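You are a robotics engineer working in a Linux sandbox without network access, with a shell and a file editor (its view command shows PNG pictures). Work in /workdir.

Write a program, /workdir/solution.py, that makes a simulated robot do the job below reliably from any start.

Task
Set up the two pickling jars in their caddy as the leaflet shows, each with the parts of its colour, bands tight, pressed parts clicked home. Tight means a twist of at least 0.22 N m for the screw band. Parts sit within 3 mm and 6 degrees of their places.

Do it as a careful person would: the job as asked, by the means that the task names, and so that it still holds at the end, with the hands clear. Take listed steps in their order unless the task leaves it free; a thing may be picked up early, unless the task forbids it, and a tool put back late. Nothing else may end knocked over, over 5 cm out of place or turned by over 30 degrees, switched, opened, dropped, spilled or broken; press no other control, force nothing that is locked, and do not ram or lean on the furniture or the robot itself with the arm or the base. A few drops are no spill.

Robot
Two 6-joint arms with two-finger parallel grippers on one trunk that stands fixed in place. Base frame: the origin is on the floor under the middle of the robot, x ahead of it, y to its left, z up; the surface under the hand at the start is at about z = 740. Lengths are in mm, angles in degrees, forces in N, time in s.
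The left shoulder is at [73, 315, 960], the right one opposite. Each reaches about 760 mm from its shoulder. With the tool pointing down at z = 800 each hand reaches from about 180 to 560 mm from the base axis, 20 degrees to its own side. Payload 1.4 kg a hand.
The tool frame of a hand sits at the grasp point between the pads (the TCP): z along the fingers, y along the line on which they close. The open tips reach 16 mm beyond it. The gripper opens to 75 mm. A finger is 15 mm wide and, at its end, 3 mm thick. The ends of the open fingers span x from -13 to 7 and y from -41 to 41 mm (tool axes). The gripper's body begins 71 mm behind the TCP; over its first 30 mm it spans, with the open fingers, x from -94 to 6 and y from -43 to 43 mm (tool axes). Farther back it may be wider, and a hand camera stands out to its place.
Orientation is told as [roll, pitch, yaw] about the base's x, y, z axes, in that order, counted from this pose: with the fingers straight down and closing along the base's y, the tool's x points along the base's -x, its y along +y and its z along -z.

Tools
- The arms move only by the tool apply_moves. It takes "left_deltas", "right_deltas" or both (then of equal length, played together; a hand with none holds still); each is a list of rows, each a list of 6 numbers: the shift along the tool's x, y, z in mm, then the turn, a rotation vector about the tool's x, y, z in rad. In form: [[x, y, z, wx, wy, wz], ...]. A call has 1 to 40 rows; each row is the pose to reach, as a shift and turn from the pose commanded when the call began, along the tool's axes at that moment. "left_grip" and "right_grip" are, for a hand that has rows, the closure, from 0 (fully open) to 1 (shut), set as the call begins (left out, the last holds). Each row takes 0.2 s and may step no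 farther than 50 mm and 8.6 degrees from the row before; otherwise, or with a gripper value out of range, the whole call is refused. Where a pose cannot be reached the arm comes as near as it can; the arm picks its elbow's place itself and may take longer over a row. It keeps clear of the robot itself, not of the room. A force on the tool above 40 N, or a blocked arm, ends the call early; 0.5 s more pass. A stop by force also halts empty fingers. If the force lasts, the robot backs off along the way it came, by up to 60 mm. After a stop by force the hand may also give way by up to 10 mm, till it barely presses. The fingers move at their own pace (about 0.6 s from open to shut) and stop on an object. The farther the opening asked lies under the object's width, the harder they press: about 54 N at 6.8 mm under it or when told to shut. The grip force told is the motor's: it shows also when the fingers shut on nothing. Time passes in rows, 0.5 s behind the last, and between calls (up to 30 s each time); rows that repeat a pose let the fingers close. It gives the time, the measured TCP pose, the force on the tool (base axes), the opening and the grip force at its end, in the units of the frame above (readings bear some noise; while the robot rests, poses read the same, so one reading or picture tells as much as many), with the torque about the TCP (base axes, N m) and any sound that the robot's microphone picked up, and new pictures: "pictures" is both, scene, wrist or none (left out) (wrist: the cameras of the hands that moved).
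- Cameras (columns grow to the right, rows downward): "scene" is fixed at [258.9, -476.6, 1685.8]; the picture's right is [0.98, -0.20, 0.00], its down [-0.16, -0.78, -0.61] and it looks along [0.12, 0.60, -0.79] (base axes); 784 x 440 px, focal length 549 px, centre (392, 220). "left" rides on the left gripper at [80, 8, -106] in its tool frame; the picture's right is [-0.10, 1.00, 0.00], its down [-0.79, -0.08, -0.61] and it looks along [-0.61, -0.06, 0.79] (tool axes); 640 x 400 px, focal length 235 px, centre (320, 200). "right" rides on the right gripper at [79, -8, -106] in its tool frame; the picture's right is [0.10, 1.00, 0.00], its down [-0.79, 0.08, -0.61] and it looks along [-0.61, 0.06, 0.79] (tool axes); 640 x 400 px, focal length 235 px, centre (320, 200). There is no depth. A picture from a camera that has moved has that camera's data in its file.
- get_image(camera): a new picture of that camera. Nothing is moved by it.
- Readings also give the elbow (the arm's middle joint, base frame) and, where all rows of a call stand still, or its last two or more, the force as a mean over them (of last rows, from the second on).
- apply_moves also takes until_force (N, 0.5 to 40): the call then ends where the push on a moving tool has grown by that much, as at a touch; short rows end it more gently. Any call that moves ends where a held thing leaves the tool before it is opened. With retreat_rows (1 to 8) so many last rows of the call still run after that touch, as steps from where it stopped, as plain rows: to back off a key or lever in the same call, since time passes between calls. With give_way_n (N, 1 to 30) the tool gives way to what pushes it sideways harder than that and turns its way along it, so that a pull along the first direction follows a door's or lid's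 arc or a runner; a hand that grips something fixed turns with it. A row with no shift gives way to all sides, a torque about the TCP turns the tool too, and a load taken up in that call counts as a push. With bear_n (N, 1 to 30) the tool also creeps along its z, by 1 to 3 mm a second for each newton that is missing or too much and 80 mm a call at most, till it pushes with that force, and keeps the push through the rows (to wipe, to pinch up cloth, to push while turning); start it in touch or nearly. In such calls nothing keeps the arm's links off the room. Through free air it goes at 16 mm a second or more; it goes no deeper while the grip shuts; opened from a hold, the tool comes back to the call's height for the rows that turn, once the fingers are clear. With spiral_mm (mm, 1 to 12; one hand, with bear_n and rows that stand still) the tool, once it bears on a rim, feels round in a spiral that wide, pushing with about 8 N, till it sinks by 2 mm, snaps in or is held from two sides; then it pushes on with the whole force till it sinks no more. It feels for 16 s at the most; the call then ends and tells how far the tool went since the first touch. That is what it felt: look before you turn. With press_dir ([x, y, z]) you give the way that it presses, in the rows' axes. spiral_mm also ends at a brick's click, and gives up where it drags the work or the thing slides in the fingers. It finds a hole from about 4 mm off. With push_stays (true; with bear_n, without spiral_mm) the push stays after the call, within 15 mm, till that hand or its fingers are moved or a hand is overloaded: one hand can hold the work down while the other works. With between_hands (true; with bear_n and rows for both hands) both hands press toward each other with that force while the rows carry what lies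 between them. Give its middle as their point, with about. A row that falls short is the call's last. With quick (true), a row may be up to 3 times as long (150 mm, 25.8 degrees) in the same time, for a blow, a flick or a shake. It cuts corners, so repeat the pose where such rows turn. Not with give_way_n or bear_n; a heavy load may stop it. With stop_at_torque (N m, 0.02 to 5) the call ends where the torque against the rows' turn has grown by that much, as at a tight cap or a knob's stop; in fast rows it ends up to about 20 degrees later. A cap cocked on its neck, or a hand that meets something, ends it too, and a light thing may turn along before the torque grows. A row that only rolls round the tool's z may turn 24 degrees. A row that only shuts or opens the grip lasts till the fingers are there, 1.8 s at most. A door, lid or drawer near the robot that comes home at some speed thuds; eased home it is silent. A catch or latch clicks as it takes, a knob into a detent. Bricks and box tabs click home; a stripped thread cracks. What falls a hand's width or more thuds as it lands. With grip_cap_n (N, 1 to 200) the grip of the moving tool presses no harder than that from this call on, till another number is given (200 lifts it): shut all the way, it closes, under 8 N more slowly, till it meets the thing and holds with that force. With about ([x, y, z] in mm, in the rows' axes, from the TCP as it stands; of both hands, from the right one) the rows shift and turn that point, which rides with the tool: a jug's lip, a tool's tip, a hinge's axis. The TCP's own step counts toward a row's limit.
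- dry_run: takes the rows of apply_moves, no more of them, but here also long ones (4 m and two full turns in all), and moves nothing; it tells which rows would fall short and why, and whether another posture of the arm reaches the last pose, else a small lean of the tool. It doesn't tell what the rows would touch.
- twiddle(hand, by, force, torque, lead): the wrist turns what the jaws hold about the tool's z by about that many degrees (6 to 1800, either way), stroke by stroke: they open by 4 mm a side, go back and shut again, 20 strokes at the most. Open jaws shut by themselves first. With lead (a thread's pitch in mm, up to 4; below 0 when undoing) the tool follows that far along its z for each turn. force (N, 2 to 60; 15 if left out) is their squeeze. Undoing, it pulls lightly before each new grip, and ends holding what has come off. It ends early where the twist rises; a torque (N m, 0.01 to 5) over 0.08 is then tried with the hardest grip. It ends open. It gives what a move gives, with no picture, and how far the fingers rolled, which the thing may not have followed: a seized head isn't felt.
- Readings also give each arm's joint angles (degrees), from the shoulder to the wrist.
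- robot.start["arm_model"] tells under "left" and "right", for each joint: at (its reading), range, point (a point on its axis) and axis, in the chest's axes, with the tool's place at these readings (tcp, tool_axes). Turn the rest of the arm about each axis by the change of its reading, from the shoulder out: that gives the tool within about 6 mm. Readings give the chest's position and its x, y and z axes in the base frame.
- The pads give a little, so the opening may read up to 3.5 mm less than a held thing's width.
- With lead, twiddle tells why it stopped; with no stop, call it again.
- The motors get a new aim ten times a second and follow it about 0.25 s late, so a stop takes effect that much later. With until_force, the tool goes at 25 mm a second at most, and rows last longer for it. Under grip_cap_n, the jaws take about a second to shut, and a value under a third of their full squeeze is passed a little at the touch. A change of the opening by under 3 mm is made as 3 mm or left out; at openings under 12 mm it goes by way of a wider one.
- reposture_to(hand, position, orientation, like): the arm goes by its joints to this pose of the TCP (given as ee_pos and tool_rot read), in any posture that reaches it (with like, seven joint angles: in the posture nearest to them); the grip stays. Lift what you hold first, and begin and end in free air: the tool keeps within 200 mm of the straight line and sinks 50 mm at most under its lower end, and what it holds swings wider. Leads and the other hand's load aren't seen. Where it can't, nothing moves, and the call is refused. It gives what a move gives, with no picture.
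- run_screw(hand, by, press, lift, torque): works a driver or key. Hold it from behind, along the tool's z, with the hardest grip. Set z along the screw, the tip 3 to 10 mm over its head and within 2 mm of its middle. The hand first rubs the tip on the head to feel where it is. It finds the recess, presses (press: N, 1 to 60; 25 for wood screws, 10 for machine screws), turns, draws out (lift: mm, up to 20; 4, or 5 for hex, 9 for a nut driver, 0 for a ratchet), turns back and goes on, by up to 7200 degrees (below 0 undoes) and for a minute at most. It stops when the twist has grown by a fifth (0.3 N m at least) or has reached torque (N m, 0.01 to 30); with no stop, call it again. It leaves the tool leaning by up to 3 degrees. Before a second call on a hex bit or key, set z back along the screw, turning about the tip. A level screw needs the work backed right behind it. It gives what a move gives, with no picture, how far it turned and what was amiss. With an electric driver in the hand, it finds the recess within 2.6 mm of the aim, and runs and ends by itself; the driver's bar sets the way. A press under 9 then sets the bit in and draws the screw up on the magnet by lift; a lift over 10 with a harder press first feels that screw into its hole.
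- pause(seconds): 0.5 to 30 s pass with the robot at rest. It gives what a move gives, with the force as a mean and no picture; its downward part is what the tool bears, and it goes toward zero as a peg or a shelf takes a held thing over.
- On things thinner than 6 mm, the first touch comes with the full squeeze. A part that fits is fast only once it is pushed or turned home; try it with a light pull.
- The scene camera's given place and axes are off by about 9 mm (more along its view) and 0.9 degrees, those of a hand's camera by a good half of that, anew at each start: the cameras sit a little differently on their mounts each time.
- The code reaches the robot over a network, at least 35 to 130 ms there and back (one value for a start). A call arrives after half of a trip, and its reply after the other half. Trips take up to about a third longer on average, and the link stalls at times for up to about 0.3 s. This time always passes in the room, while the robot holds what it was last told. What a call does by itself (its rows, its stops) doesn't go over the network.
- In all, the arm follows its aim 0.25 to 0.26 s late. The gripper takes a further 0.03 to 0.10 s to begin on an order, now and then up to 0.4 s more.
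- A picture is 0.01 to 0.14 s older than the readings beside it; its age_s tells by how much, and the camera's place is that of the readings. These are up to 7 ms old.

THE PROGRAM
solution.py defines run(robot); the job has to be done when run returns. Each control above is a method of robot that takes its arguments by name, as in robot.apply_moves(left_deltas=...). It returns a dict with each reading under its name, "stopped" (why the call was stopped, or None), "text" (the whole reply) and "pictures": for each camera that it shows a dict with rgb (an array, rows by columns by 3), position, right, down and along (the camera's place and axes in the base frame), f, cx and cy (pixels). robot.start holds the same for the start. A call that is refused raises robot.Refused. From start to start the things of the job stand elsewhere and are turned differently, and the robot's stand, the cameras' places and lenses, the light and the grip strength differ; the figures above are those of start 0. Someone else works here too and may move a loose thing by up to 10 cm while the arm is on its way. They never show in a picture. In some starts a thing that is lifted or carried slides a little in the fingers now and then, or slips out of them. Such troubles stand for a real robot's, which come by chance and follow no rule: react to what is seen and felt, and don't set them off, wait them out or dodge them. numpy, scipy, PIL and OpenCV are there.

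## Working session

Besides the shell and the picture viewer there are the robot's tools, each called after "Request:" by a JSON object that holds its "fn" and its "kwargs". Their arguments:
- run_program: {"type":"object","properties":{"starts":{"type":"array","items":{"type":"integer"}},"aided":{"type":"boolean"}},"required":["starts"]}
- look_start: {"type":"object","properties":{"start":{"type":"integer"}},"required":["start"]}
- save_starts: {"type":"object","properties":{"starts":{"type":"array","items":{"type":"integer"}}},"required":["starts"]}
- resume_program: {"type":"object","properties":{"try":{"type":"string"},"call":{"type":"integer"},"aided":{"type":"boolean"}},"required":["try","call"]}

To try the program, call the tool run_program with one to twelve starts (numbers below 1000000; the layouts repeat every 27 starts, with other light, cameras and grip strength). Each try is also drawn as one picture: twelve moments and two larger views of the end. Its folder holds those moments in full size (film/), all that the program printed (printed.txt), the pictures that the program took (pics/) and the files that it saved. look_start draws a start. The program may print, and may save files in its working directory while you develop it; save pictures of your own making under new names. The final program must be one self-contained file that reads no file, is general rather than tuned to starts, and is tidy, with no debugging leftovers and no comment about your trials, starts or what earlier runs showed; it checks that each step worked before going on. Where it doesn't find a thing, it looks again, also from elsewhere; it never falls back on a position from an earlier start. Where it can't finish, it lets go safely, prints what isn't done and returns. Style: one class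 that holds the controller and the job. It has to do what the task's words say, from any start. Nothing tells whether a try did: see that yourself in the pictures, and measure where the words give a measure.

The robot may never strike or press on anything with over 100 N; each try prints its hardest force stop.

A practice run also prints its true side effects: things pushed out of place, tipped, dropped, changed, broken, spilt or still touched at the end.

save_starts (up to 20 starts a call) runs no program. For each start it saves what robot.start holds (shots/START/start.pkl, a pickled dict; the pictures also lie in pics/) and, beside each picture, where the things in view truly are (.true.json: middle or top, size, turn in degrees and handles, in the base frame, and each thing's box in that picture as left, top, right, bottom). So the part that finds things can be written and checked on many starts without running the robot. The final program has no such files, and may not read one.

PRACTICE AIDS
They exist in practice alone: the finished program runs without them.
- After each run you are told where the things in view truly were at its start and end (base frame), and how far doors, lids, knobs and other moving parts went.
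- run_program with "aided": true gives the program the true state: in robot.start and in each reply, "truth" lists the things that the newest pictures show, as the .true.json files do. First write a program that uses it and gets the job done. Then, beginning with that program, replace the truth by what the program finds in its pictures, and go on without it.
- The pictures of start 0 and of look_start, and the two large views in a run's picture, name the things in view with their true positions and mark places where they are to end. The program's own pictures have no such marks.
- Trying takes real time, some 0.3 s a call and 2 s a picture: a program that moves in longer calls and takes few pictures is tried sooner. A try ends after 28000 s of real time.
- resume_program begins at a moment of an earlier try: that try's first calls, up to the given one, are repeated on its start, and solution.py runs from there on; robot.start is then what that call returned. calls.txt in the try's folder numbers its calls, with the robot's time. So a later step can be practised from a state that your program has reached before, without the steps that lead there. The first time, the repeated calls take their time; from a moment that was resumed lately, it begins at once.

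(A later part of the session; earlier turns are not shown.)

```bash
cd /workdir && ls && wc -l src/*.py && cat src/a_head.py src/b_shapes.py
```

```text
build.sh
dev
pics
runs
shots
solution.py
src
src_v1
src_v2
start0
v
   178 src/a_head.py
   161 src/b_shapes.py
   246 src/c_vision.py
    78 src/d_hand.py
   524 src/e_model.py
   230 src/f_move.py
   167 src/g_plan.py
   279 src/h_work.py
   207 src/i_job.py
  2070 total
"""Sets up the two pickling jars in their caddy, step by step as the leaflet shows.

One Kalman filter holds the pose of every thing together with the errors of both arms and their
cameras; each hand picture updates it by fitting the outlines of the things' shapes to the edges.
Grasps, places to hand things over and paths are searched anew from that model before each move.
The arms are soft, so a push is commanded as the joint offsets that yield the wanted force.
Lengths are in mm, angles in rad unless they are given to np.radians, forces in N.
"""
from contextlib import contextmanager, suppress
from functools import cache
from itertools import accumulate, islice, product
from types import SimpleNamespace

import cv2
import numpy as np
from scipy.spatial.transform import Rotation

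cv2.setNumThreads(1)

TABLE = 740.0
TRUNK = np.array([135.0, 420.0, 1000.0])
UP = np.array([0.0, 0.0, 1.0])
DOWN = np.diag([-1.0, 1.0, -1.0])


class Record(SimpleNamespace):
    """Named values; a record equals only itself."""

    __eq__, __ne__, __hash__ = object.__eq__, object.__ne__, object.__hash__


# ---------------------------------------------------------------- poses

def frame(p=(0, 0, 0), R=np.eye(3)):
    p, R = np.asarray(p, float), np.asarray(R, float)
    T = np.zeros(np.broadcast_shapes(p.shape[:-1], R.shape[:-2]) + (4, 4))
    T[..., :3, :3], T[..., :3, 3], T[..., 3, 3] = R, p, 1
    return T


def spin(axis, angle):
    c, s = np.cos(angle), np.sin(angle)
    i, j = (axis + 1) % 3, (axis + 2) % 3
    R = np.zeros(np.shape(angle) + (3, 3))
    R[..., axis, axis], R[..., i, i], R[..., j, j], R[..., i, j], R[..., j, i] = 1, c, c, -s, s
    return R


def inverse(T):
    R = np.swapaxes(T[..., :3, :3], -1, -2)
    return frame(-(R @ T[..., :3, 3:])[..., 0], R)


def apply(T, points):
    return points @ np.swapaxes(T[..., :3, :3], -1, -2) + T[..., None, :3, 3]


def step_to_pose(step):
    return frame(step[..., :3], Rotation.from_rotvec(step[..., 3:]).as_matrix())


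def pose_to_step(T):
    return np.concatenate([T[..., :3, 3], Rotation.from_matrix(T[..., :3, :3]).as_rotvec()], -1)


def adjoint(T):
    R = T[:3, :3]
    return np.block([[R, np.cross(T[:3, 3], R.T).T], [np.zeros((3, 3)), R]])


def heading(v):
    return np.arctan2(v[..., 1], v[..., 0])


def wrapped(angle):
    return (angle + np.pi) % (2 * np.pi) - np.pi


def length(v):
    return np.linalg.norm(v, axis=-1)


def ramp(x, low, high):
    return np.clip((x - low) / (high - low), 0, 1)


def doubt(shift, turn):
    """Covariance of a pose from its spreads in mm and degrees."""
    return np.diag(np.r_[np.broadcast_to(shift, 3), np.radians(np.broadcast_to(turn, 3))] ** 2)


# ---------------------------------------------------------------- arms

JOINTS = [0, 1, 3, 4, 5, 6]
AXES = [2, 1, 1, 1, 0, 2]
REST = np.radians([0, 0, 90, 90, 90, 0])
STIFFNESS = np.array([80.0, 80.0, 80.0, 10.0, 10.0, 10.0])
FRICTION = np.radians([0.19, 0.5, 0.35, 0.3, 0.36, 0.34])
# Spread of the joints' reading errors: offset, drift, play under load, flex per N m, backlash.
JOINT_DOUBT = np.radians([[1.5, 1.5, 1.5, 4.0, 2.0, 2.0],
                          [0.07, 0.04, 0.05, 0.12, 0.12, 0.1],
                          [0.0, 0.0, 0.0, 0.4, 0.25, 0.0],
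                          [0.03, 0.05, 0.15, 0.6, 0.4, 0.0],
                          [0.15, 0.03, 0.03, 0.05, 0.08, 0.1]])


def arm_geometry(model, chest):
    """Joint centres, signs and limits, with the angles counted from the posture REST."""
    points = np.array(model["point"])[JOINTS] + chest
    axes = np.array(model["axis"])[JOINTS]
    tcp = np.array(model["tcp"]) + chest
    back = REST - np.radians(model["at"])[JOINTS]
    for i in range(6):
        R = Rotation.from_rotvec(axes[i] * back[i]).as_matrix()
        points[i + 1:] = (points[i + 1:] - points[i]) @ R.T + points[i]
        axes[i + 1:] = axes[i + 1:] @ R.T
        tcp = R @ (tcp - points[i]) + points[i]
    points = points.round()
    points[4] = points[5] = points[5, 0], points[5, 1], points[4, 2]
    sign = np.sign(axes[range(6), AXES])
    limits = np.sort(sign[:, None] * (np.radians(model["range"])[JOINTS] - REST[:, None]), axis=1)
    limits[2:4, 0] = np.radians([-71, -165])
    return Record(points=points, tcp=tcp, sign=sign, limits=limits)


def links(geometry, q):
    """Poses of the six joints and of the tool."""
    T, poses = np.eye(4), []
    for i, offset in enumerate(np.diff(geometry.points, axis=0, prepend=0)):
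        T = T @ frame(offset, spin(AXES[i], q[..., i]))
        poses.append(T)
    return np.stack(poses + [T @ frame(geometry.tcp - geometry.points[5], DOWN)], axis=-3)


def tool_at(geometry, q):
    return links(geometry, q)[..., 6, :, :]


def joints_for(geometry, T):
    """Inverse kinematics; a pose out of reach yields the arm stretched toward it."""
    R = T[..., :3, :3] @ DOWN
    wrist = T[..., :3, 3] - R @ (geometry.tcp - geometry.points[5]) - geometry.points[0]
    swing = heading(wrist)
    M = spin(2, -swing) @ R
    slope = np.arctan2(M[..., 0, 2], M[..., 2, 2])
    stub, upper, fore, drop = np.diff(geometry.points[:5], axis=0) @ [1, 0, 1j]
    reach = length(wrist[..., :2]) + 1j * wrist[..., 2] - stub - drop * np.exp(-1j * slope)
    cosine = (abs(reach) ** 2 - abs(upper) ** 2 - abs(fore) ** 2) / (2 * abs(upper * fore))
    elbow = np.maximum(np.arccos(np.clip(cosine, -1, 1)) + np.angle(fore / upper), geometry.limits[2, 0])
    shoulder = np.angle((upper + fore * np.exp(-1j * elbow)) / reach)
    return np.stack([swing, shoulder, elbow, wrapped(slope - shoulder - elbow),
                     -np.arcsin(np.clip(M[..., 1, 2], -1, 1)), np.arctan2(M[..., 1, 0], M[..., 1, 1])], -1)


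def joint_axes(poses):
    return np.stack([poses[..., i, :3, axis] for i, axis in enumerate(AXES)], axis=-2)


def torques(poses, point, force):
    """Joint torques (N m) of a force that acts at a point of the last link."""
    lever = (point[..., None, :] - poses[..., :6, :3, 3]) / 1000
    return (np.cross(lever, np.asarray(force)[..., None, :]) * joint_axes(poses)).sum(-1)


def gravity_torques(poses):
    P = poses[..., :3, 3]
    hand = (poses[..., 6, :, :] @ [-44, 0, -100, 1])[..., :3]
    centres = [(P[..., i, :] + P[..., i + 1, :]) / 2 for i in (1, 2, 3)] + [P[..., 5, :], hand]
    return sum(torques(poses, centre, -9.81 * mass * UP) * (np.arange(6) <= i + 1)
               for i, (centre, mass) in enumerate(zip(centres, (1.4, 1.0, 0.45, 0.4, 0.7))))


def error_terms(geometry, q, load, slack):
    """What each row of JOINT_DOUBT is multiplied by, at a posture and a load on the tool."""
    poses = links(geometry, q)
    torque = gravity_torques(poses) + torques(poses, poses[..., 6, :3, 3], load)
    return np.stack(np.broadcast_arrays(1.0, 1.0, np.tanh(torque / 0.1), torque, slack), axis=-2)


# ---------------------------------------------------------------- shapes

def solid(profile, core=(0, 0), at=(0, 0), hole=False):
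    """A rectangle of half sizes core, grown by the radius that the profile gives for each height."""
    r, z = np.array(profile, float).T
    return Record(r=r, z=z, rising=z + 1e-4 * np.arange(len(z)), core=np.array(core, float),
                  at=np.array(at, float), hole=hole)


def ring(s, i, count=24):
    angle = (np.arange(count) + 0.5) * 2 * np.pi / count
    way = np.c_[np.cos(angle), np.sin(angle)]
    return np.c_[s.at + s.core * np.sign(way) + s.r[i] * way, np.full(count, s.z[i])]


def patches(solids):
    """Convex pieces that add to a silhouette, or cut from it, as pairs of corners and value."""
    return [(np.vstack([ring(s, i), ring(s, min(i + 1, len(s.r) - 1))]), int(not s.hole))
            for s in solids for i in range(max(len(s.r) - 1, 1))]


def finger_patches(opening):
    points = np.vstack([FINGER, [[7, 64, -68], [-90, 38, -62]]]) + [0, opening / 2 - 37.5, 0]
    return [(piece * [1, side, 1], 1) for piece in (points[1:6], points[[0, 1, 5, 6, 7]]) for side in (-1, 1)]


def shape(solids, lines=(), tinted=None, glass=(), clear_above=-1, **rest):
    """Opaque solids, lines drawn on them, the part that shows the thing's colour, and glass round them."""
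    hull = glass or [s for s in solids if not s.hole]
    height = max(s.z[-1] for s in hull)
    radius = max(length(s.core) + s.r.max() for s in hull)
    return Record(solids=solids, lines=[np.array(line, float) for line in lines], glass=glass, hull=hull, clear_above=clear_above,
                  tinted=patches(tinted or [s for s in solids if not s.hole]), height=height, radius=radius,
                  middle=UP * height / 2, bound=np.hypot(radius, height / 2), **rest)


def rectangle(centre, u, v):
    return [np.add(centre, np.multiply(u, a) + np.multiply(v, b))
            for a, b in ((-1, -1), (1, -1), (1, 1), (-1, 1), (-1, -1))]


POCKETS = {"purple": -68.0, "orange": 68.0}
TAG_Y = -43.7
LABEL = np.array([0, -29.1, 49.0])
LEAFLET = np.array([[0, 212, 0], [0, -212, 0], [145, -212, 267], [145, 212, 267]])
FINGER = np.array([[6, 62.6, -52], [6, 45.4, -11.6], [5.6, 40.7, 16.1], [5.6, 38, 16.1],
                   [-7.4, 37.6, 14.6], [-47, 39.5, -31]])

SHAPES = {
    "caddy": shape(
        [solid([(0, 0), (0, 34)], (125, 55)), solid([(10.4, 10), (10.4, 34)], hole=True)]
        + [solid([(2, 10), (2, 32), (4, 34)], (28, 28), (x, 0), hole=True) for x in POCKETS.values()],
        [rectangle((x, TAG_Y, 34), (28.4, 0, 0), (0, 6.9, 0)) for x in POCKETS.values()], turns=2),
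    "jar": shape(
        [solid([(5.5, 4), (5.5, 73.3)], (20.7, 20.7))], [rectangle(LABEL, (21, 0, 0), (0, 0, 12))],
        glass=[solid([(8.5, 0), (8.5, 79)], (20.5, 20.5)), solid([(25, 79), (25, 102)])], clear_above=65, turns=4),
    "weight": shape([solid([(18.8, 0), (20, 2), (20, 8.7), (6.8, 8.7), (6.8, 25.6), (4.8, 27.5)])], turns=0),
    "lid": shape([solid([(19.5, 0), (21, 4.8), (25, 4.8), (25, 7.3), (11.9, 7.3), (11.9, 18)]),
                  solid([(7, 0), (7, 16), (8.2, 18)], hole=True)], turns=0),
    "band": shape([solid([(29, 0), (29, 12.7), (28, 15)]),
                   solid([(25.5, 0), (25.5, 13), (20.3, 13), (20.3, 15)], hole=True)],
                  tinted=[solid([(29, 13), (28, 15)]), solid([(20.3, 14)], hole=True)], turns=0),
    "grommet": shape([solid([(5.4, 0), (7, 2), (7, 8), (11, 8), (11, 17)]),
                      solid([(3.7, 0), (3.7, 16), (4.7, 17)], hole=True)], turns=0),
    "airlock": shape([solid([(2.4, 0), (3.4, 1), (3.4, 13), (7.3, 13), (16.5, 18.3), (16.5, 21.9),
                             (4.1, 21.9), (4.1, 50.3), (2.5, 52)])],
                     glass=[solid([(3.4, 0), (3.4, 18.3)]), solid([(16.5, 18.3), (16.5, 60)])], turns=0),
    "bell": shape([solid([(11, 0), (11, 28.8), (6, 30)]), solid([(9.5, 0), (9.5, 28)], hole=True)], turns=0),
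    "cap": shape([solid([(19.5, 0), (19.5, 12.4), (10, 14)]), solid([(17, 0), (17, 11)], hole=True)], turns=0),
    "tamper": shape([solid([(10, 0), (10, 32), (6.9, 46), (6.9, 70), (11, 81), (11, 98), (7, 104)])], turns=0),
    "holder": shape([solid([(24, 0), (24, 11), (19.7, 30)]), solid([(11, 11), (11, 30)], hole=True)], turns=0),
    "block": shape([solid([(0, 0), (0, 21.5)], (24, 24)), solid([(3.9, 5), (3.9, 21.5)], hole=True)], turns=4),
    "fingers": Record(solids=[], glass=[], clear_above=-99, lines=[FINGER, FINGER * [1, -1, 1]], tinted=finger_patches(75),
                      middle=np.zeros(3), bound=60),
}
HOLDER_FLOOR = 11.0
SHAPES["stand"] = shape(SHAPES["holder"].hull + [solid(np.c_[s.r, s.z + HOLDER_FLOOR]) for s in SHAPES["tamper"].hull],
                        turns=0)


def corners(form):
    return np.vstack([ring(s, i, 8) for s in form.hull for i in range(len(s.r))])


def radial(s, P):
    d = np.abs(P[..., :2] - s.at) - s.core
    x, y = d[..., 0], d[..., 1]
    return np.hypot(np.maximum(x, 0), np.maximum(y, 0)) + np.minimum(np.maximum(x, y), 0)


def inside(solids, P, skin=0.15):
    result, z = np.zeros(P.shape[:-1], bool), P[..., 2]
    for s in solids:
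        beyond = radial(s, P) - np.interp(z, s.rising, s.r)
        if s.hole:
            result &= (beyond > skin) | (z < s.z[0] - skin) | (z > s.z[-1] + skin)
        else:
            result |= (beyond < -skin) & (z > s.z[0] + skin) & (z < s.z[-1] - skin)
    return result


def distance(form, P):
    """About how far points in a shape's frame lie from its hull; below zero inside."""
    result = np.inf
    for s in form.hull:
        out = radial(s, P)
        for r, low, high in zip(np.maximum(s.r[:-1], s.r[1:]), s.z[:-1], s.z[1:]):
            if high > low:
                x, y = out - r, np.maximum(low - P[..., 2], P[..., 2] - high)
                result = np.minimum(result, np.hypot(np.maximum(x, 0), np.maximum(y, 0)) + np.minimum(np.maximum(x, y), 0))
    return result


def outline(solids, lines, eye, spacing):
    """Points and tangents along lines, along the creases of solids and along their limbs as seen from eye."""
    points, tangents = [], []
    segments = [pair for line in lines for pair in zip(line[:-1], line[1:])]
    for s in solids:
        for i, (r, z) in enumerate(zip(s.r, s.z)):
            if s.core.any():
                for k, side in product((0, 1), (-1, 1)):
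                    along, across = np.eye(3)[k], np.eye(3)[1 - k]
                    middle = np.r_[s.at, z] + side * (s.core[1 - k] + r) * across
                    segments.append((middle - s.core[k] * along, middle + s.core[k] * along))
            if r > 2:
                points.append(ring(s, i, 4 * int(np.clip(1.6 * r / spacing, 1 if s.core.any() else 3, 18))))
                outward = points[-1][:, :2] - s.at
                tangents.append(np.cross(UP, np.c_[outward - s.core * np.sign(outward), np.zeros(len(outward))]))
            if s.hole or i == 0 or z - s.z[i - 1] < 2.5:
                continue
            if s.core.any():
                sideways = np.array([-eye[1], eye[0]]) / (length(eye[:2]) + 1e-6)
                ways = [sideways, -sideways] if r else np.array(list(product((-1, 1), (-1, 1))))
            else:
                slope = (r - s.r[i - 1]) / (z - s.z[i - 1])
                cosine = (r + slope * (eye[2] - z)) / (length(eye[:2]) + 1e-6)
                angles = heading(eye) + np.arccos(cosine) * np.array([-1, 1]) if abs(cosine) < 1 else []
                ways = [np.array([np.cos(angle), np.sin(angle)]) for angle in angles]
            segments += [[np.r_[s.core * np.sign(way) + s.r[j] * way, s.z[j]] for j in (i - 1, i)] for way in ways]
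    for start, end in segments:
        count = int(np.clip(length(end - start) / spacing, 1, 40))
        points.append(start + (np.arange(count)[:, None] + 0.5) / count * (end - start))
        tangents.append(np.tile(end - start, (count, 1)))
    tangents = np.vstack(tangents)
    return np.vstack(points), tangents / length(tangents)[:, None]


RAY = np.r_[0.6, 1.2, 2:12:1.5, 12:60:3, 60:260:10]


def hidden(form, points, eye):
    """Which points the shape hides from eye, both given in its own frame."""
    way = (eye - points) / length(eye - points)[:, None]
    nearest = ((form.middle - points) * way).sum(1)
    passing = (length(points + nearest[:, None] * way - form.middle) < form.bound) & (nearest > -form.bound)
    steps = np.maximum(nearest[passing] - form.bound, 0)[:, None] + RAY[RAY < 2 * form.bound]
    result = np.zeros(len(points), bool)
    result[passing] = inside(form.solids, points[passing, None] + steps[..., None] * way[passing, None]).any(1)
    return result
```

```bash
cd /workdir && cat src/c_vision.py src/d_hand.py
```

```text
# ---------------------------------------------------------------- pictures

# How far a pixel is of a colour, from its log red/green, log blue/green and log brightness,
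# each counted from that of the table.
TINTS = {
    "table": lambda r, b, l: ramp(r, 0.06, 0.03) * ramp(b, 0.15, 0.08),
    "purple": lambda r, b, l: ramp(np.minimum(r, b), 0.1, 0.4),
    "orange": lambda r, b, l: ramp(np.minimum(r - 0.1, -b), 0.15, 0.45),
    "carrot": lambda r, b, l: ramp(r, 0.15, 0.35) * ramp(b, -0.05, -0.2),
    "cabbage": lambda r, b, l: ramp(r, 0.1, 0.3) * ramp(b, -0.05, 0.1),
    "brown": lambda r, b, l: ramp(r, 0.25, 0.45),
    "wood": lambda r, b, l: ramp(r, 0.1, 0.22) * ramp(r, 0.55, 0.45) * ramp(b, -0.1, -0.22),
    "white": lambda r, b, l: ramp(r, 0.02, 0.06) * ramp(r, 0.38, 0.3) * ramp(b, -0.19, -0.11) * ramp(l, -0.7, -0.4),
    "dark": lambda r, b, l: ramp(l, -0.6, -1.0) * ramp(r, 0.0, 0.05) * ramp(r, 0.4, 0.3),
    "metal": lambda r, b, l: ramp(r, 0.03, 0.11) * ramp(r, 0.45, 0.35) * ramp(abs(b), 0.3, 0.2),
}


def develop(view, green):
    """Gives a view its colour ratios, counted from the table's colour nearby; returns the table's mean colour."""
    logs = np.log(cv2.GaussianBlur(view.rgb.astype(np.float32), (0, 0), 0.7) + 4)
    ratios = np.dstack([logs[..., 0] - logs[..., 1], logs[..., 2] - logs[..., 1], logs.mean(2)])
    lit = ~view.mask & (view.rgb[..., 1] > 24)
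    greenest = min(np.percentile(ratios[..., 0] + ~lit, 3), green[0] + 0.05)
    table = lit & (ratios[..., 0] < greenest + 0.05) & (abs(ratios[..., 1] - green[1]) < 0.2)
    if table.sum() > 4000:
        green = np.median(ratios[table], axis=0)
    ratios -= green
    for _ in range(5):
        table = lit & (ratios[..., 0] < 0.035) & (abs(ratios[..., 1]) < 0.2)
        small = cv2.resize(np.dstack([ratios * table[..., None], table]).astype(np.float32), None,
                           fx=0.125, fy=0.125, interpolation=cv2.INTER_AREA)
        small = cv2.GaussianBlur(small, (0, 0), 2.5)
        ratios -= cv2.resize(small[..., :3] / (small[..., 3:] + 0.1), table.shape[::-1])
    view.ratios, view.tints = ratios.astype(np.float16), {}
    return green


def tint(view, colour):
    if colour not in view.tints:
        share = TINTS[colour](*np.moveaxis(view.ratios.astype(np.float32), 2, 0))
        view.tints[colour] = np.uint8(255 * share)
    return view.tints[colour]


def project(view, P):
    return P[..., :2] / np.maximum(P[..., 2:], 5) * view.f + view.centre


def sample(image, uv):
    """Interpolated values at pixels given as rows x columns x 2; zero outside the image."""
    return cv2.remap(image, uv.astype(np.float32), None, cv2.INTER_LINEAR).astype(np.float32)


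def in_sight(view, P, masked=True):
    """Which points, given in the camera's frame, lie in the picture and not behind the gripper."""
    uv = project(view, P)
    size = np.array(view.mask.shape[::-1])
    column, row = np.moveaxis(np.clip(uv, 0, size - 1).astype(int), -1, 0)
    return (P[..., 2] > 20) & ((uv > 4) & (uv < size - 5)).all(-1) & ~(view.mask[row, column] & masked)


def silhouette(view, pieces, A):
    """The pixels that convex pieces cover when their pose in the camera's frame is A."""
    image = np.zeros(view.mask.shape, np.uint8)
    for points, value in pieces:
        P = apply(A, points)
        if P[:, 2].max() > 20:
            uv = np.clip(project(view, P), -2000, 2000)
            outward = uv - uv.mean(0)
            hull = cv2.convexHull(np.int32(16 * uv - 8 * outward / (length(outward)[:, None] + 0.5)))
            cv2.fillConvexPoly(image, hull, value, shift=4)
    return image


def grown(image, pixels):
    return cv2.dilate(np.uint8(image), np.ones((2 * pixels + 1,) * 2, np.uint8)) > 0


def gripper_mask(view, tool, opening):
    """The pixels that the gripper covers when its pose in the camera's frame is tool."""
    body = np.array(list(product((7, -94), (-45, 45), (-62, -100))) + list(product((-15,), (-35, 35), (-150,))))
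    return grown(silhouette(view, finger_patches(opening) + [(body, 1)], tool), 3)


def pixel_rates(view, A, points, tangents):
    """Pixels and normals of outline points, and how far along the normals a step of the pose moves them."""
    P = apply(A, points)
    uv = project(view, P)
    along = project(view, P + 0.1 * tangents @ A[:3, :3].T) - uv
    normal = along[:, ::-1] * [1, -1] / (length(along)[:, None] + 1e-9)
    rate = np.c_[normal, -(normal * P[:, :2]).sum(1) / P[:, 2]] * view.f / P[:, 2:] @ A[:3, :3]
    return uv, normal, np.c_[rate, np.cross(points, rate)]


def colour_steps(share, uv, inward, reach):
    """Offsets along inward to where a colour begins, and how clearly it does."""
    offsets = np.arange(-reach, reach + 0.1, 0.5)
    profile = sample(share, uv[:, None] + np.arange(-reach - 3, reach + 3.1, 0.5)[:, None] * inward[:, None]) / 255
    total = np.cumsum(profile, axis=1)
    rise = (total[:, 12:] - 2 * total[:, 6:-6] + total[:, :-12]) / 6
    best = (rise * np.exp(-0.5 * (offsets / reach) ** 2)).argmax(1)
    return offsets[best] + 0.25, ramp(rise[np.arange(len(best)), best], 0.15, 0.6)


def edge_steps(view, uv, normal, reach):
    """Offsets along normal to the nearest edge, and how clear it is."""
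    offsets = np.arange(-reach - 1.5, reach + 1.6, 0.5)
    line = uv[:, None] + offsets[:, None] * normal[:, None]
    along = (normal[:, ::-1] * [1, -1])[:, None]
    profile = np.sqrt(sum(sample(view.rgb, line + k * along) for k in (-1, 0, 1)) / 3 + 2)
    slope = profile[:, 4:] + profile[:, 3:-1] - profile[:, 1:-3] - profile[:, :-4]
    grey = slope.mean(-1, keepdims=True)
    strength = np.sqrt(grey[..., 0] ** 2 + 4 * ((slope - grey) ** 2).mean(-1)) / 2
    before, here, after, offsets = strength[:, :-2], strength[:, 1:-1], strength[:, 2:], offsets[3:-3]
    score = ((here >= before) & (here >= after)) * np.minimum(here, 1.5) * np.exp(-0.5 * (offsets / (0.6 * reach)) ** 2)
    best = np.arange(len(uv)), score.argmax(1)
    fine = (before - after)[best] / np.minimum((before - 2 * here + after)[best], -1e-6) / 4
    return offsets[best[1]] + np.clip(fine, -0.25, 0.25), (score[best] > 0) * ramp(here[best], 0.25, 0.85)


def on_edges(view, P, tangents):
    """How clearly each outline point, given in the camera's frame, lies on an edge of the picture."""
    if len(P) == 0:
        return np.zeros(0)
    offsets, clear = edge_steps(view, *pixel_rates(view, np.eye(4), P, tangents)[:2], 1.5)
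    return clear * (abs(offsets) < 0.8)


def sides(view, pieces, A, points, tangents):
    """For outline points, the sign of the normal that leads into the silhouette; zero off its border."""
    uv, normal, _ = pixel_rates(view, A, points, tangents)
    cover = sample(255 * silhouette(view, pieces, A), uv[:, None] + [[1.5], [-1.5]] * normal[:, None])
    return np.round((cover[:, 0] - cover[:, 1]) / 255)


def edges(view, form, A):
    """Points and tangents of the edges that a shape may show; glass shows its silhouette alone."""
    eye = inverse(A)[:3, 3]
    spacing = 3.5 * length(eye - form.middle) / view.f
    points, tangents = outline(form.solids, form.lines, eye, spacing)
    if form.glass:
        more, along = outline(form.glass, [], eye, spacing)
        border = sides(view, patches(form.glass), A, more, along) != 0
        return np.vstack([points, more[border]]), np.vstack([tangents, along[border]])
    return points, tangents


def fit(view, form, colour, A, expected, covariance, visible, coarse=True):
    """Fits a shape to the picture, from the pose A on and held toward the expected one.

    A coarse fit goes by the colour first, and is left out where the nearest edges would do as well.
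    Gives the pose, the quadratic form of its fit there, the share of the outline that lies on
    edges and the share that has the right colour inside; None if too little of it is in sight.
    """
    points = np.vstack([piece for piece, _ in form.tinted])[::7]
    points = points[in_sight(view, apply(A, points), False)]
    if len(points) == 0:
        return None
    rates = pixel_rates(view, A, points, np.cross(points - form.middle, inverse(A)[:3, 3]) / 1e4)[2]
    reach = min(3 * np.sqrt((rates @ covariance * rates).sum(1).mean()), 16) * coarse
    if coarse and reach < 3:
        return None
    reaches = [round(r) for r in (reach, reach * 0.6, reach * 0.35, 3.0) if 3 <= r <= reach] + [2.0, 1.5, 1.5]
    for turn, reach in enumerate(reaches):
        if turn == 0 or reach == 2:
            points, tangents = edges(view, form, A)
            seen = visible(points, A)
            if seen.sum() < 12:
                return None
            points, tangents = points[seen], tangents[seen]
            side = sides(view, form.tinted, A, points, tangents) * (points[:, 2] > form.clear_above)
        uv, normal, rates = pixel_rates(view, A, points, tangents)
        if reach > 2:
            offsets, clear = colour_steps(tint(view, colour), uv, side[:, None] * normal, reach)
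            offsets = offsets * side
        else:
            offsets, clear = edge_steps(view, uv, normal, reach)
        done, step = pose_to_step(inverse(expected) @ A), np.zeros(6)
        for scale in (reach, reach / 2, reach / 3):
            weight = clear / (1 + ((offsets - rates @ step) / scale) ** 2) / (0.4 * reach) ** 2
            H, b = rates.T * weight @ rates, rates.T @ (weight * offsets)
            step = covariance @ np.linalg.solve(np.eye(6) + H @ covariance, b + H @ done) - done
        A = A @ step_to_pose(step)
    inner = (uv + 2 * side[:, None] * normal)[side != 0]
    coloured, bare = (sample(tint(view, c), inner[None]).mean() / 255 for c in (colour, "table")) if len(inner) > 5 else (1, 0)
    support = np.mean(clear * (abs(offsets - rates @ step) < 0.8))
    damping = np.linalg.inv(np.eye(6) + H @ doubt(0.1 + length(A[:3, 3]) / 1200, 0.3 + 20 / form.bound))
    return Record(A=A, H=damping @ H, b=damping @ (b - H @ step), count=len(points), coloured=coloured,
                  support=support, merit=support - 0.35 - 0.6 * max(0.5 - max(coloured, 0.35 * (1 - bare)), 0))


def misfit(fitted, expected, covariance):
    """How unlikely a fit is, in squared spreads, for a pose that was expected with this covariance."""
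    offset = pose_to_step(inverse(fitted.A) @ expected)
    pull = fitted.b - fitted.H @ offset
    cost = offset @ fitted.H @ offset - 2 * fitted.b @ offset
    return cost - pull @ covariance @ np.linalg.solve(np.eye(6) + fitted.H @ covariance, pull)


def on_plane(view, camera, uv, height):
    way = (uv - view.centre) / view.f @ camera[:3, :2].T + camera[:3, 2]
    return camera[:3, 3] + way * (height - camera[2, 3]) / np.minimum(way[..., 2:], -1e-3)


def sightings(view, camera, form, colour, stances, ignored):
    """Poses on the table at which a shape, in one of its stances, covers a patch of its colour."""
    patches = np.uint8((tint(view, colour) > 127) & ~ignored)
    count, labels, boxes, centres = cv2.connectedComponentsWithStats(patches)
    found = []
    for label in range(1, count):
        left, top, width, height, area = boxes[label]
        height_of_middle = TABLE + apply(stances[0], form.middle[None])[0, 2]
        spot = on_plane(view, camera, centres[label], height_of_middle)
        size = 2 * form.bound * view.f / max(apply(inverse(camera), spot[None])[0, 2], 20)
        if area < 25 or length(spot - camera[:3, 3]) > 750 or not 0.3 * size < np.hypot(width, height) < 2.4 * size:
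            continue
        corner = np.maximum([left, top] - np.int32(size / 2), 0)
        window = np.s_[corner[1]:top + height + int(size / 2), corner[0]:left + width + int(size / 2)]
        part = Record(f=view.f, centre=view.centre - corner, mask=ignored[window])
        patch, tried = labels[window] == label, []
        if tint(view, "table")[window][grown(patch, 5) & ~grown(patch, 2)].mean() < 60:
            continue
        for stance in stances:
            place = spot * [1, 1, 0] + TABLE * UP
            for _ in range(3):
                pose = frame(place) @ stance
                whole = silhouette(part, form.tinted, inverse(camera) @ pose) > 0
                cover = whole & ~part.mask
                if not cover.any():
                    break
                middle = np.argwhere(cover).mean(0)[::-1]
                place = place + spot - on_plane(part, camera, middle, height_of_middle)
            else:
                hit = (cover & patch).sum()
                overlap = hit / (cover.sum() + area - hit)
                framed = in_sight(view, apply(inverse(camera) @ pose, corners(form)), False)
                shown = cover.sum() / whole.sum() * framed.mean()
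                tried.append(Record(view=view, camera=camera, pose=pose, overlap=overlap, shown=shown, area=area))
        best = max(tried, key=lambda t: t.overlap, default=None)
        if best and best.overlap > 0.3 and best.shown > 0.5:
            best.pixels = np.nonzero(labels == label)
            found.append(best)
    return found


# ---------------------------------------------------------------- the hand

PAD = np.array([-1.0, 0.0, 9.0])
TIP = np.array([-1.0, 0.0, 16.0])
HOOK = np.array([-5.0, 0.0, 13.0])
OPEN = 75.0
# Balls that fill the hand, as x, y, z and radius; a finger's y is counted from the face of its pad.
FINGER_BALLS = np.array([
    [4, 1.5, 14, 2], [3, 2.5, 7, 3], [2, 3.5, -2, 4], [1, 4.5, -12, 5], [-2, 8, -27, 8], [-6, 11, -44, 12],
    [-7, 13, -62, 14], [-6, 1.5, 13, 2], [-10, 2, 6, 2.5], [-17, 2.5, -2, 3], [-25, 3, -11, 3.5], [-33, 4, -20, 4],
    [-44, 5, -32, 5], [-58, 5, -45, 6], [-75, 5, -55, 7], [-88, 4, -62, 6], [-25, 8, -40, 9], [-35, 10, -60, 12],
    [-58, 8, -62, 9]])
BODY_BALLS = np.array([[x, y, -86, 18] for x in (-10, -44, -78) for y in (-29, 0, 29)] + [
    [-44, 0, -122, 38], [-44, 0, -166, 42], [87, 0, -115, 25], [55, 0, -135, 18], [20, 0, -140, 18]])
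ARM_RADII = np.array([45, 40, 40])


def hand_balls(opening):
    finger = FINGER_BALLS + [0, opening / 2, 0, 0]
    return np.vstack([finger, finger * [1, -1, 1, 1], BODY_BALLS])


def arm_balls(poses):
    """Centres of balls round the wrist and the forearm."""
    elbow, wrist = poses[..., 2, :3, 3], poses[..., 3, :3, 3]
    return np.stack([wrist, 0.7 * wrist + 0.3 * elbow, 0.4 * wrist + 0.6 * elbow], axis=-2)


def hand_pose(point, yaw, pitch):
    """The tool's pose with the pads at a point; below zero, pitch swings the fingers ahead."""
    return frame(point, spin(2, yaw) @ spin(1, pitch) @ DOWN) @ frame(-PAD)


def lean(tool):
    """A tool's pitch in degrees."""
    return np.degrees(np.arctan2(tool[..., 2, 0], -tool[..., 2, 2]))


def rolled(tools, angles):
    """Tools turned about their pads so that one finger sinks and the other rises."""
    pads = apply(tools, PAD[None])[..., 0, :]
    turns = np.cross(tools[..., :3, 1], UP) * angles[..., None]
    return frame(pads, Rotation.from_rotvec(turns.reshape(-1, 3)).as_matrix().reshape(turns.shape + (3,))) @ frame(-pads) @ tools


def raised(T, height):
    return frame(np.multiply.outer(height, UP)) @ T


def joint_margin(geometry, q):
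    return np.minimum(q - geometry.limits[:, 0], geometry.limits[:, 1] - q).min(-1)


def trunk_gap(geometry, q, balls):
    """How far the hand stays from the zone that the robot keeps clear round its trunk."""
    P = abs(apply(tool_at(geometry, q), balls[:, :3]))
    return (length(np.maximum(P - TRUNK, 0)) - balls[:, 3]).min(-1) - 32


def paced(geometry, postures, speed):
    """Rows of postures along a path, with a soft start and end, at a speed in mm a row."""
    postures = np.array(postures)
    turns = np.degrees(abs(np.diff(postures, axis=0)))
    shifts = length(np.diff(tool_at(geometry, postures)[:, :3, 3], axis=0))
    way = np.r_[0, np.cumsum(np.max([turns.max(1) / 3, turns.sum(1) / 7, shifts / speed], axis=0) + 1e-6)]
    count = int(way[-1] + min(way[-1], 2) + 1)
    steps = np.minimum(np.minimum(np.arange(1, count + 1), np.arange(count, 0, -1)), 3)
    return np.column_stack([np.interp(np.cumsum(steps) * way[-1] / steps.sum(), way, q) for q in postures.T])


def subdivided(geometry, start, commands):
    """The commands within the joints' limits, with rows put in where a step would be too long."""
    commands = np.clip(np.vstack([start, commands]), *geometry.limits.T)
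    tools = tool_at(geometry, commands)
    steps = pose_to_step(inverse(tools[:-1]) @ tools[1:])
    counts = 1 + np.maximum(length(steps[:, :3]) / 47, length(steps[:, 3:]) / 0.14).astype(int)
    return np.vstack([np.linspace(a, b, count + 1)[1:] for a, b, count in zip(commands, commands[1:], counts)])
```

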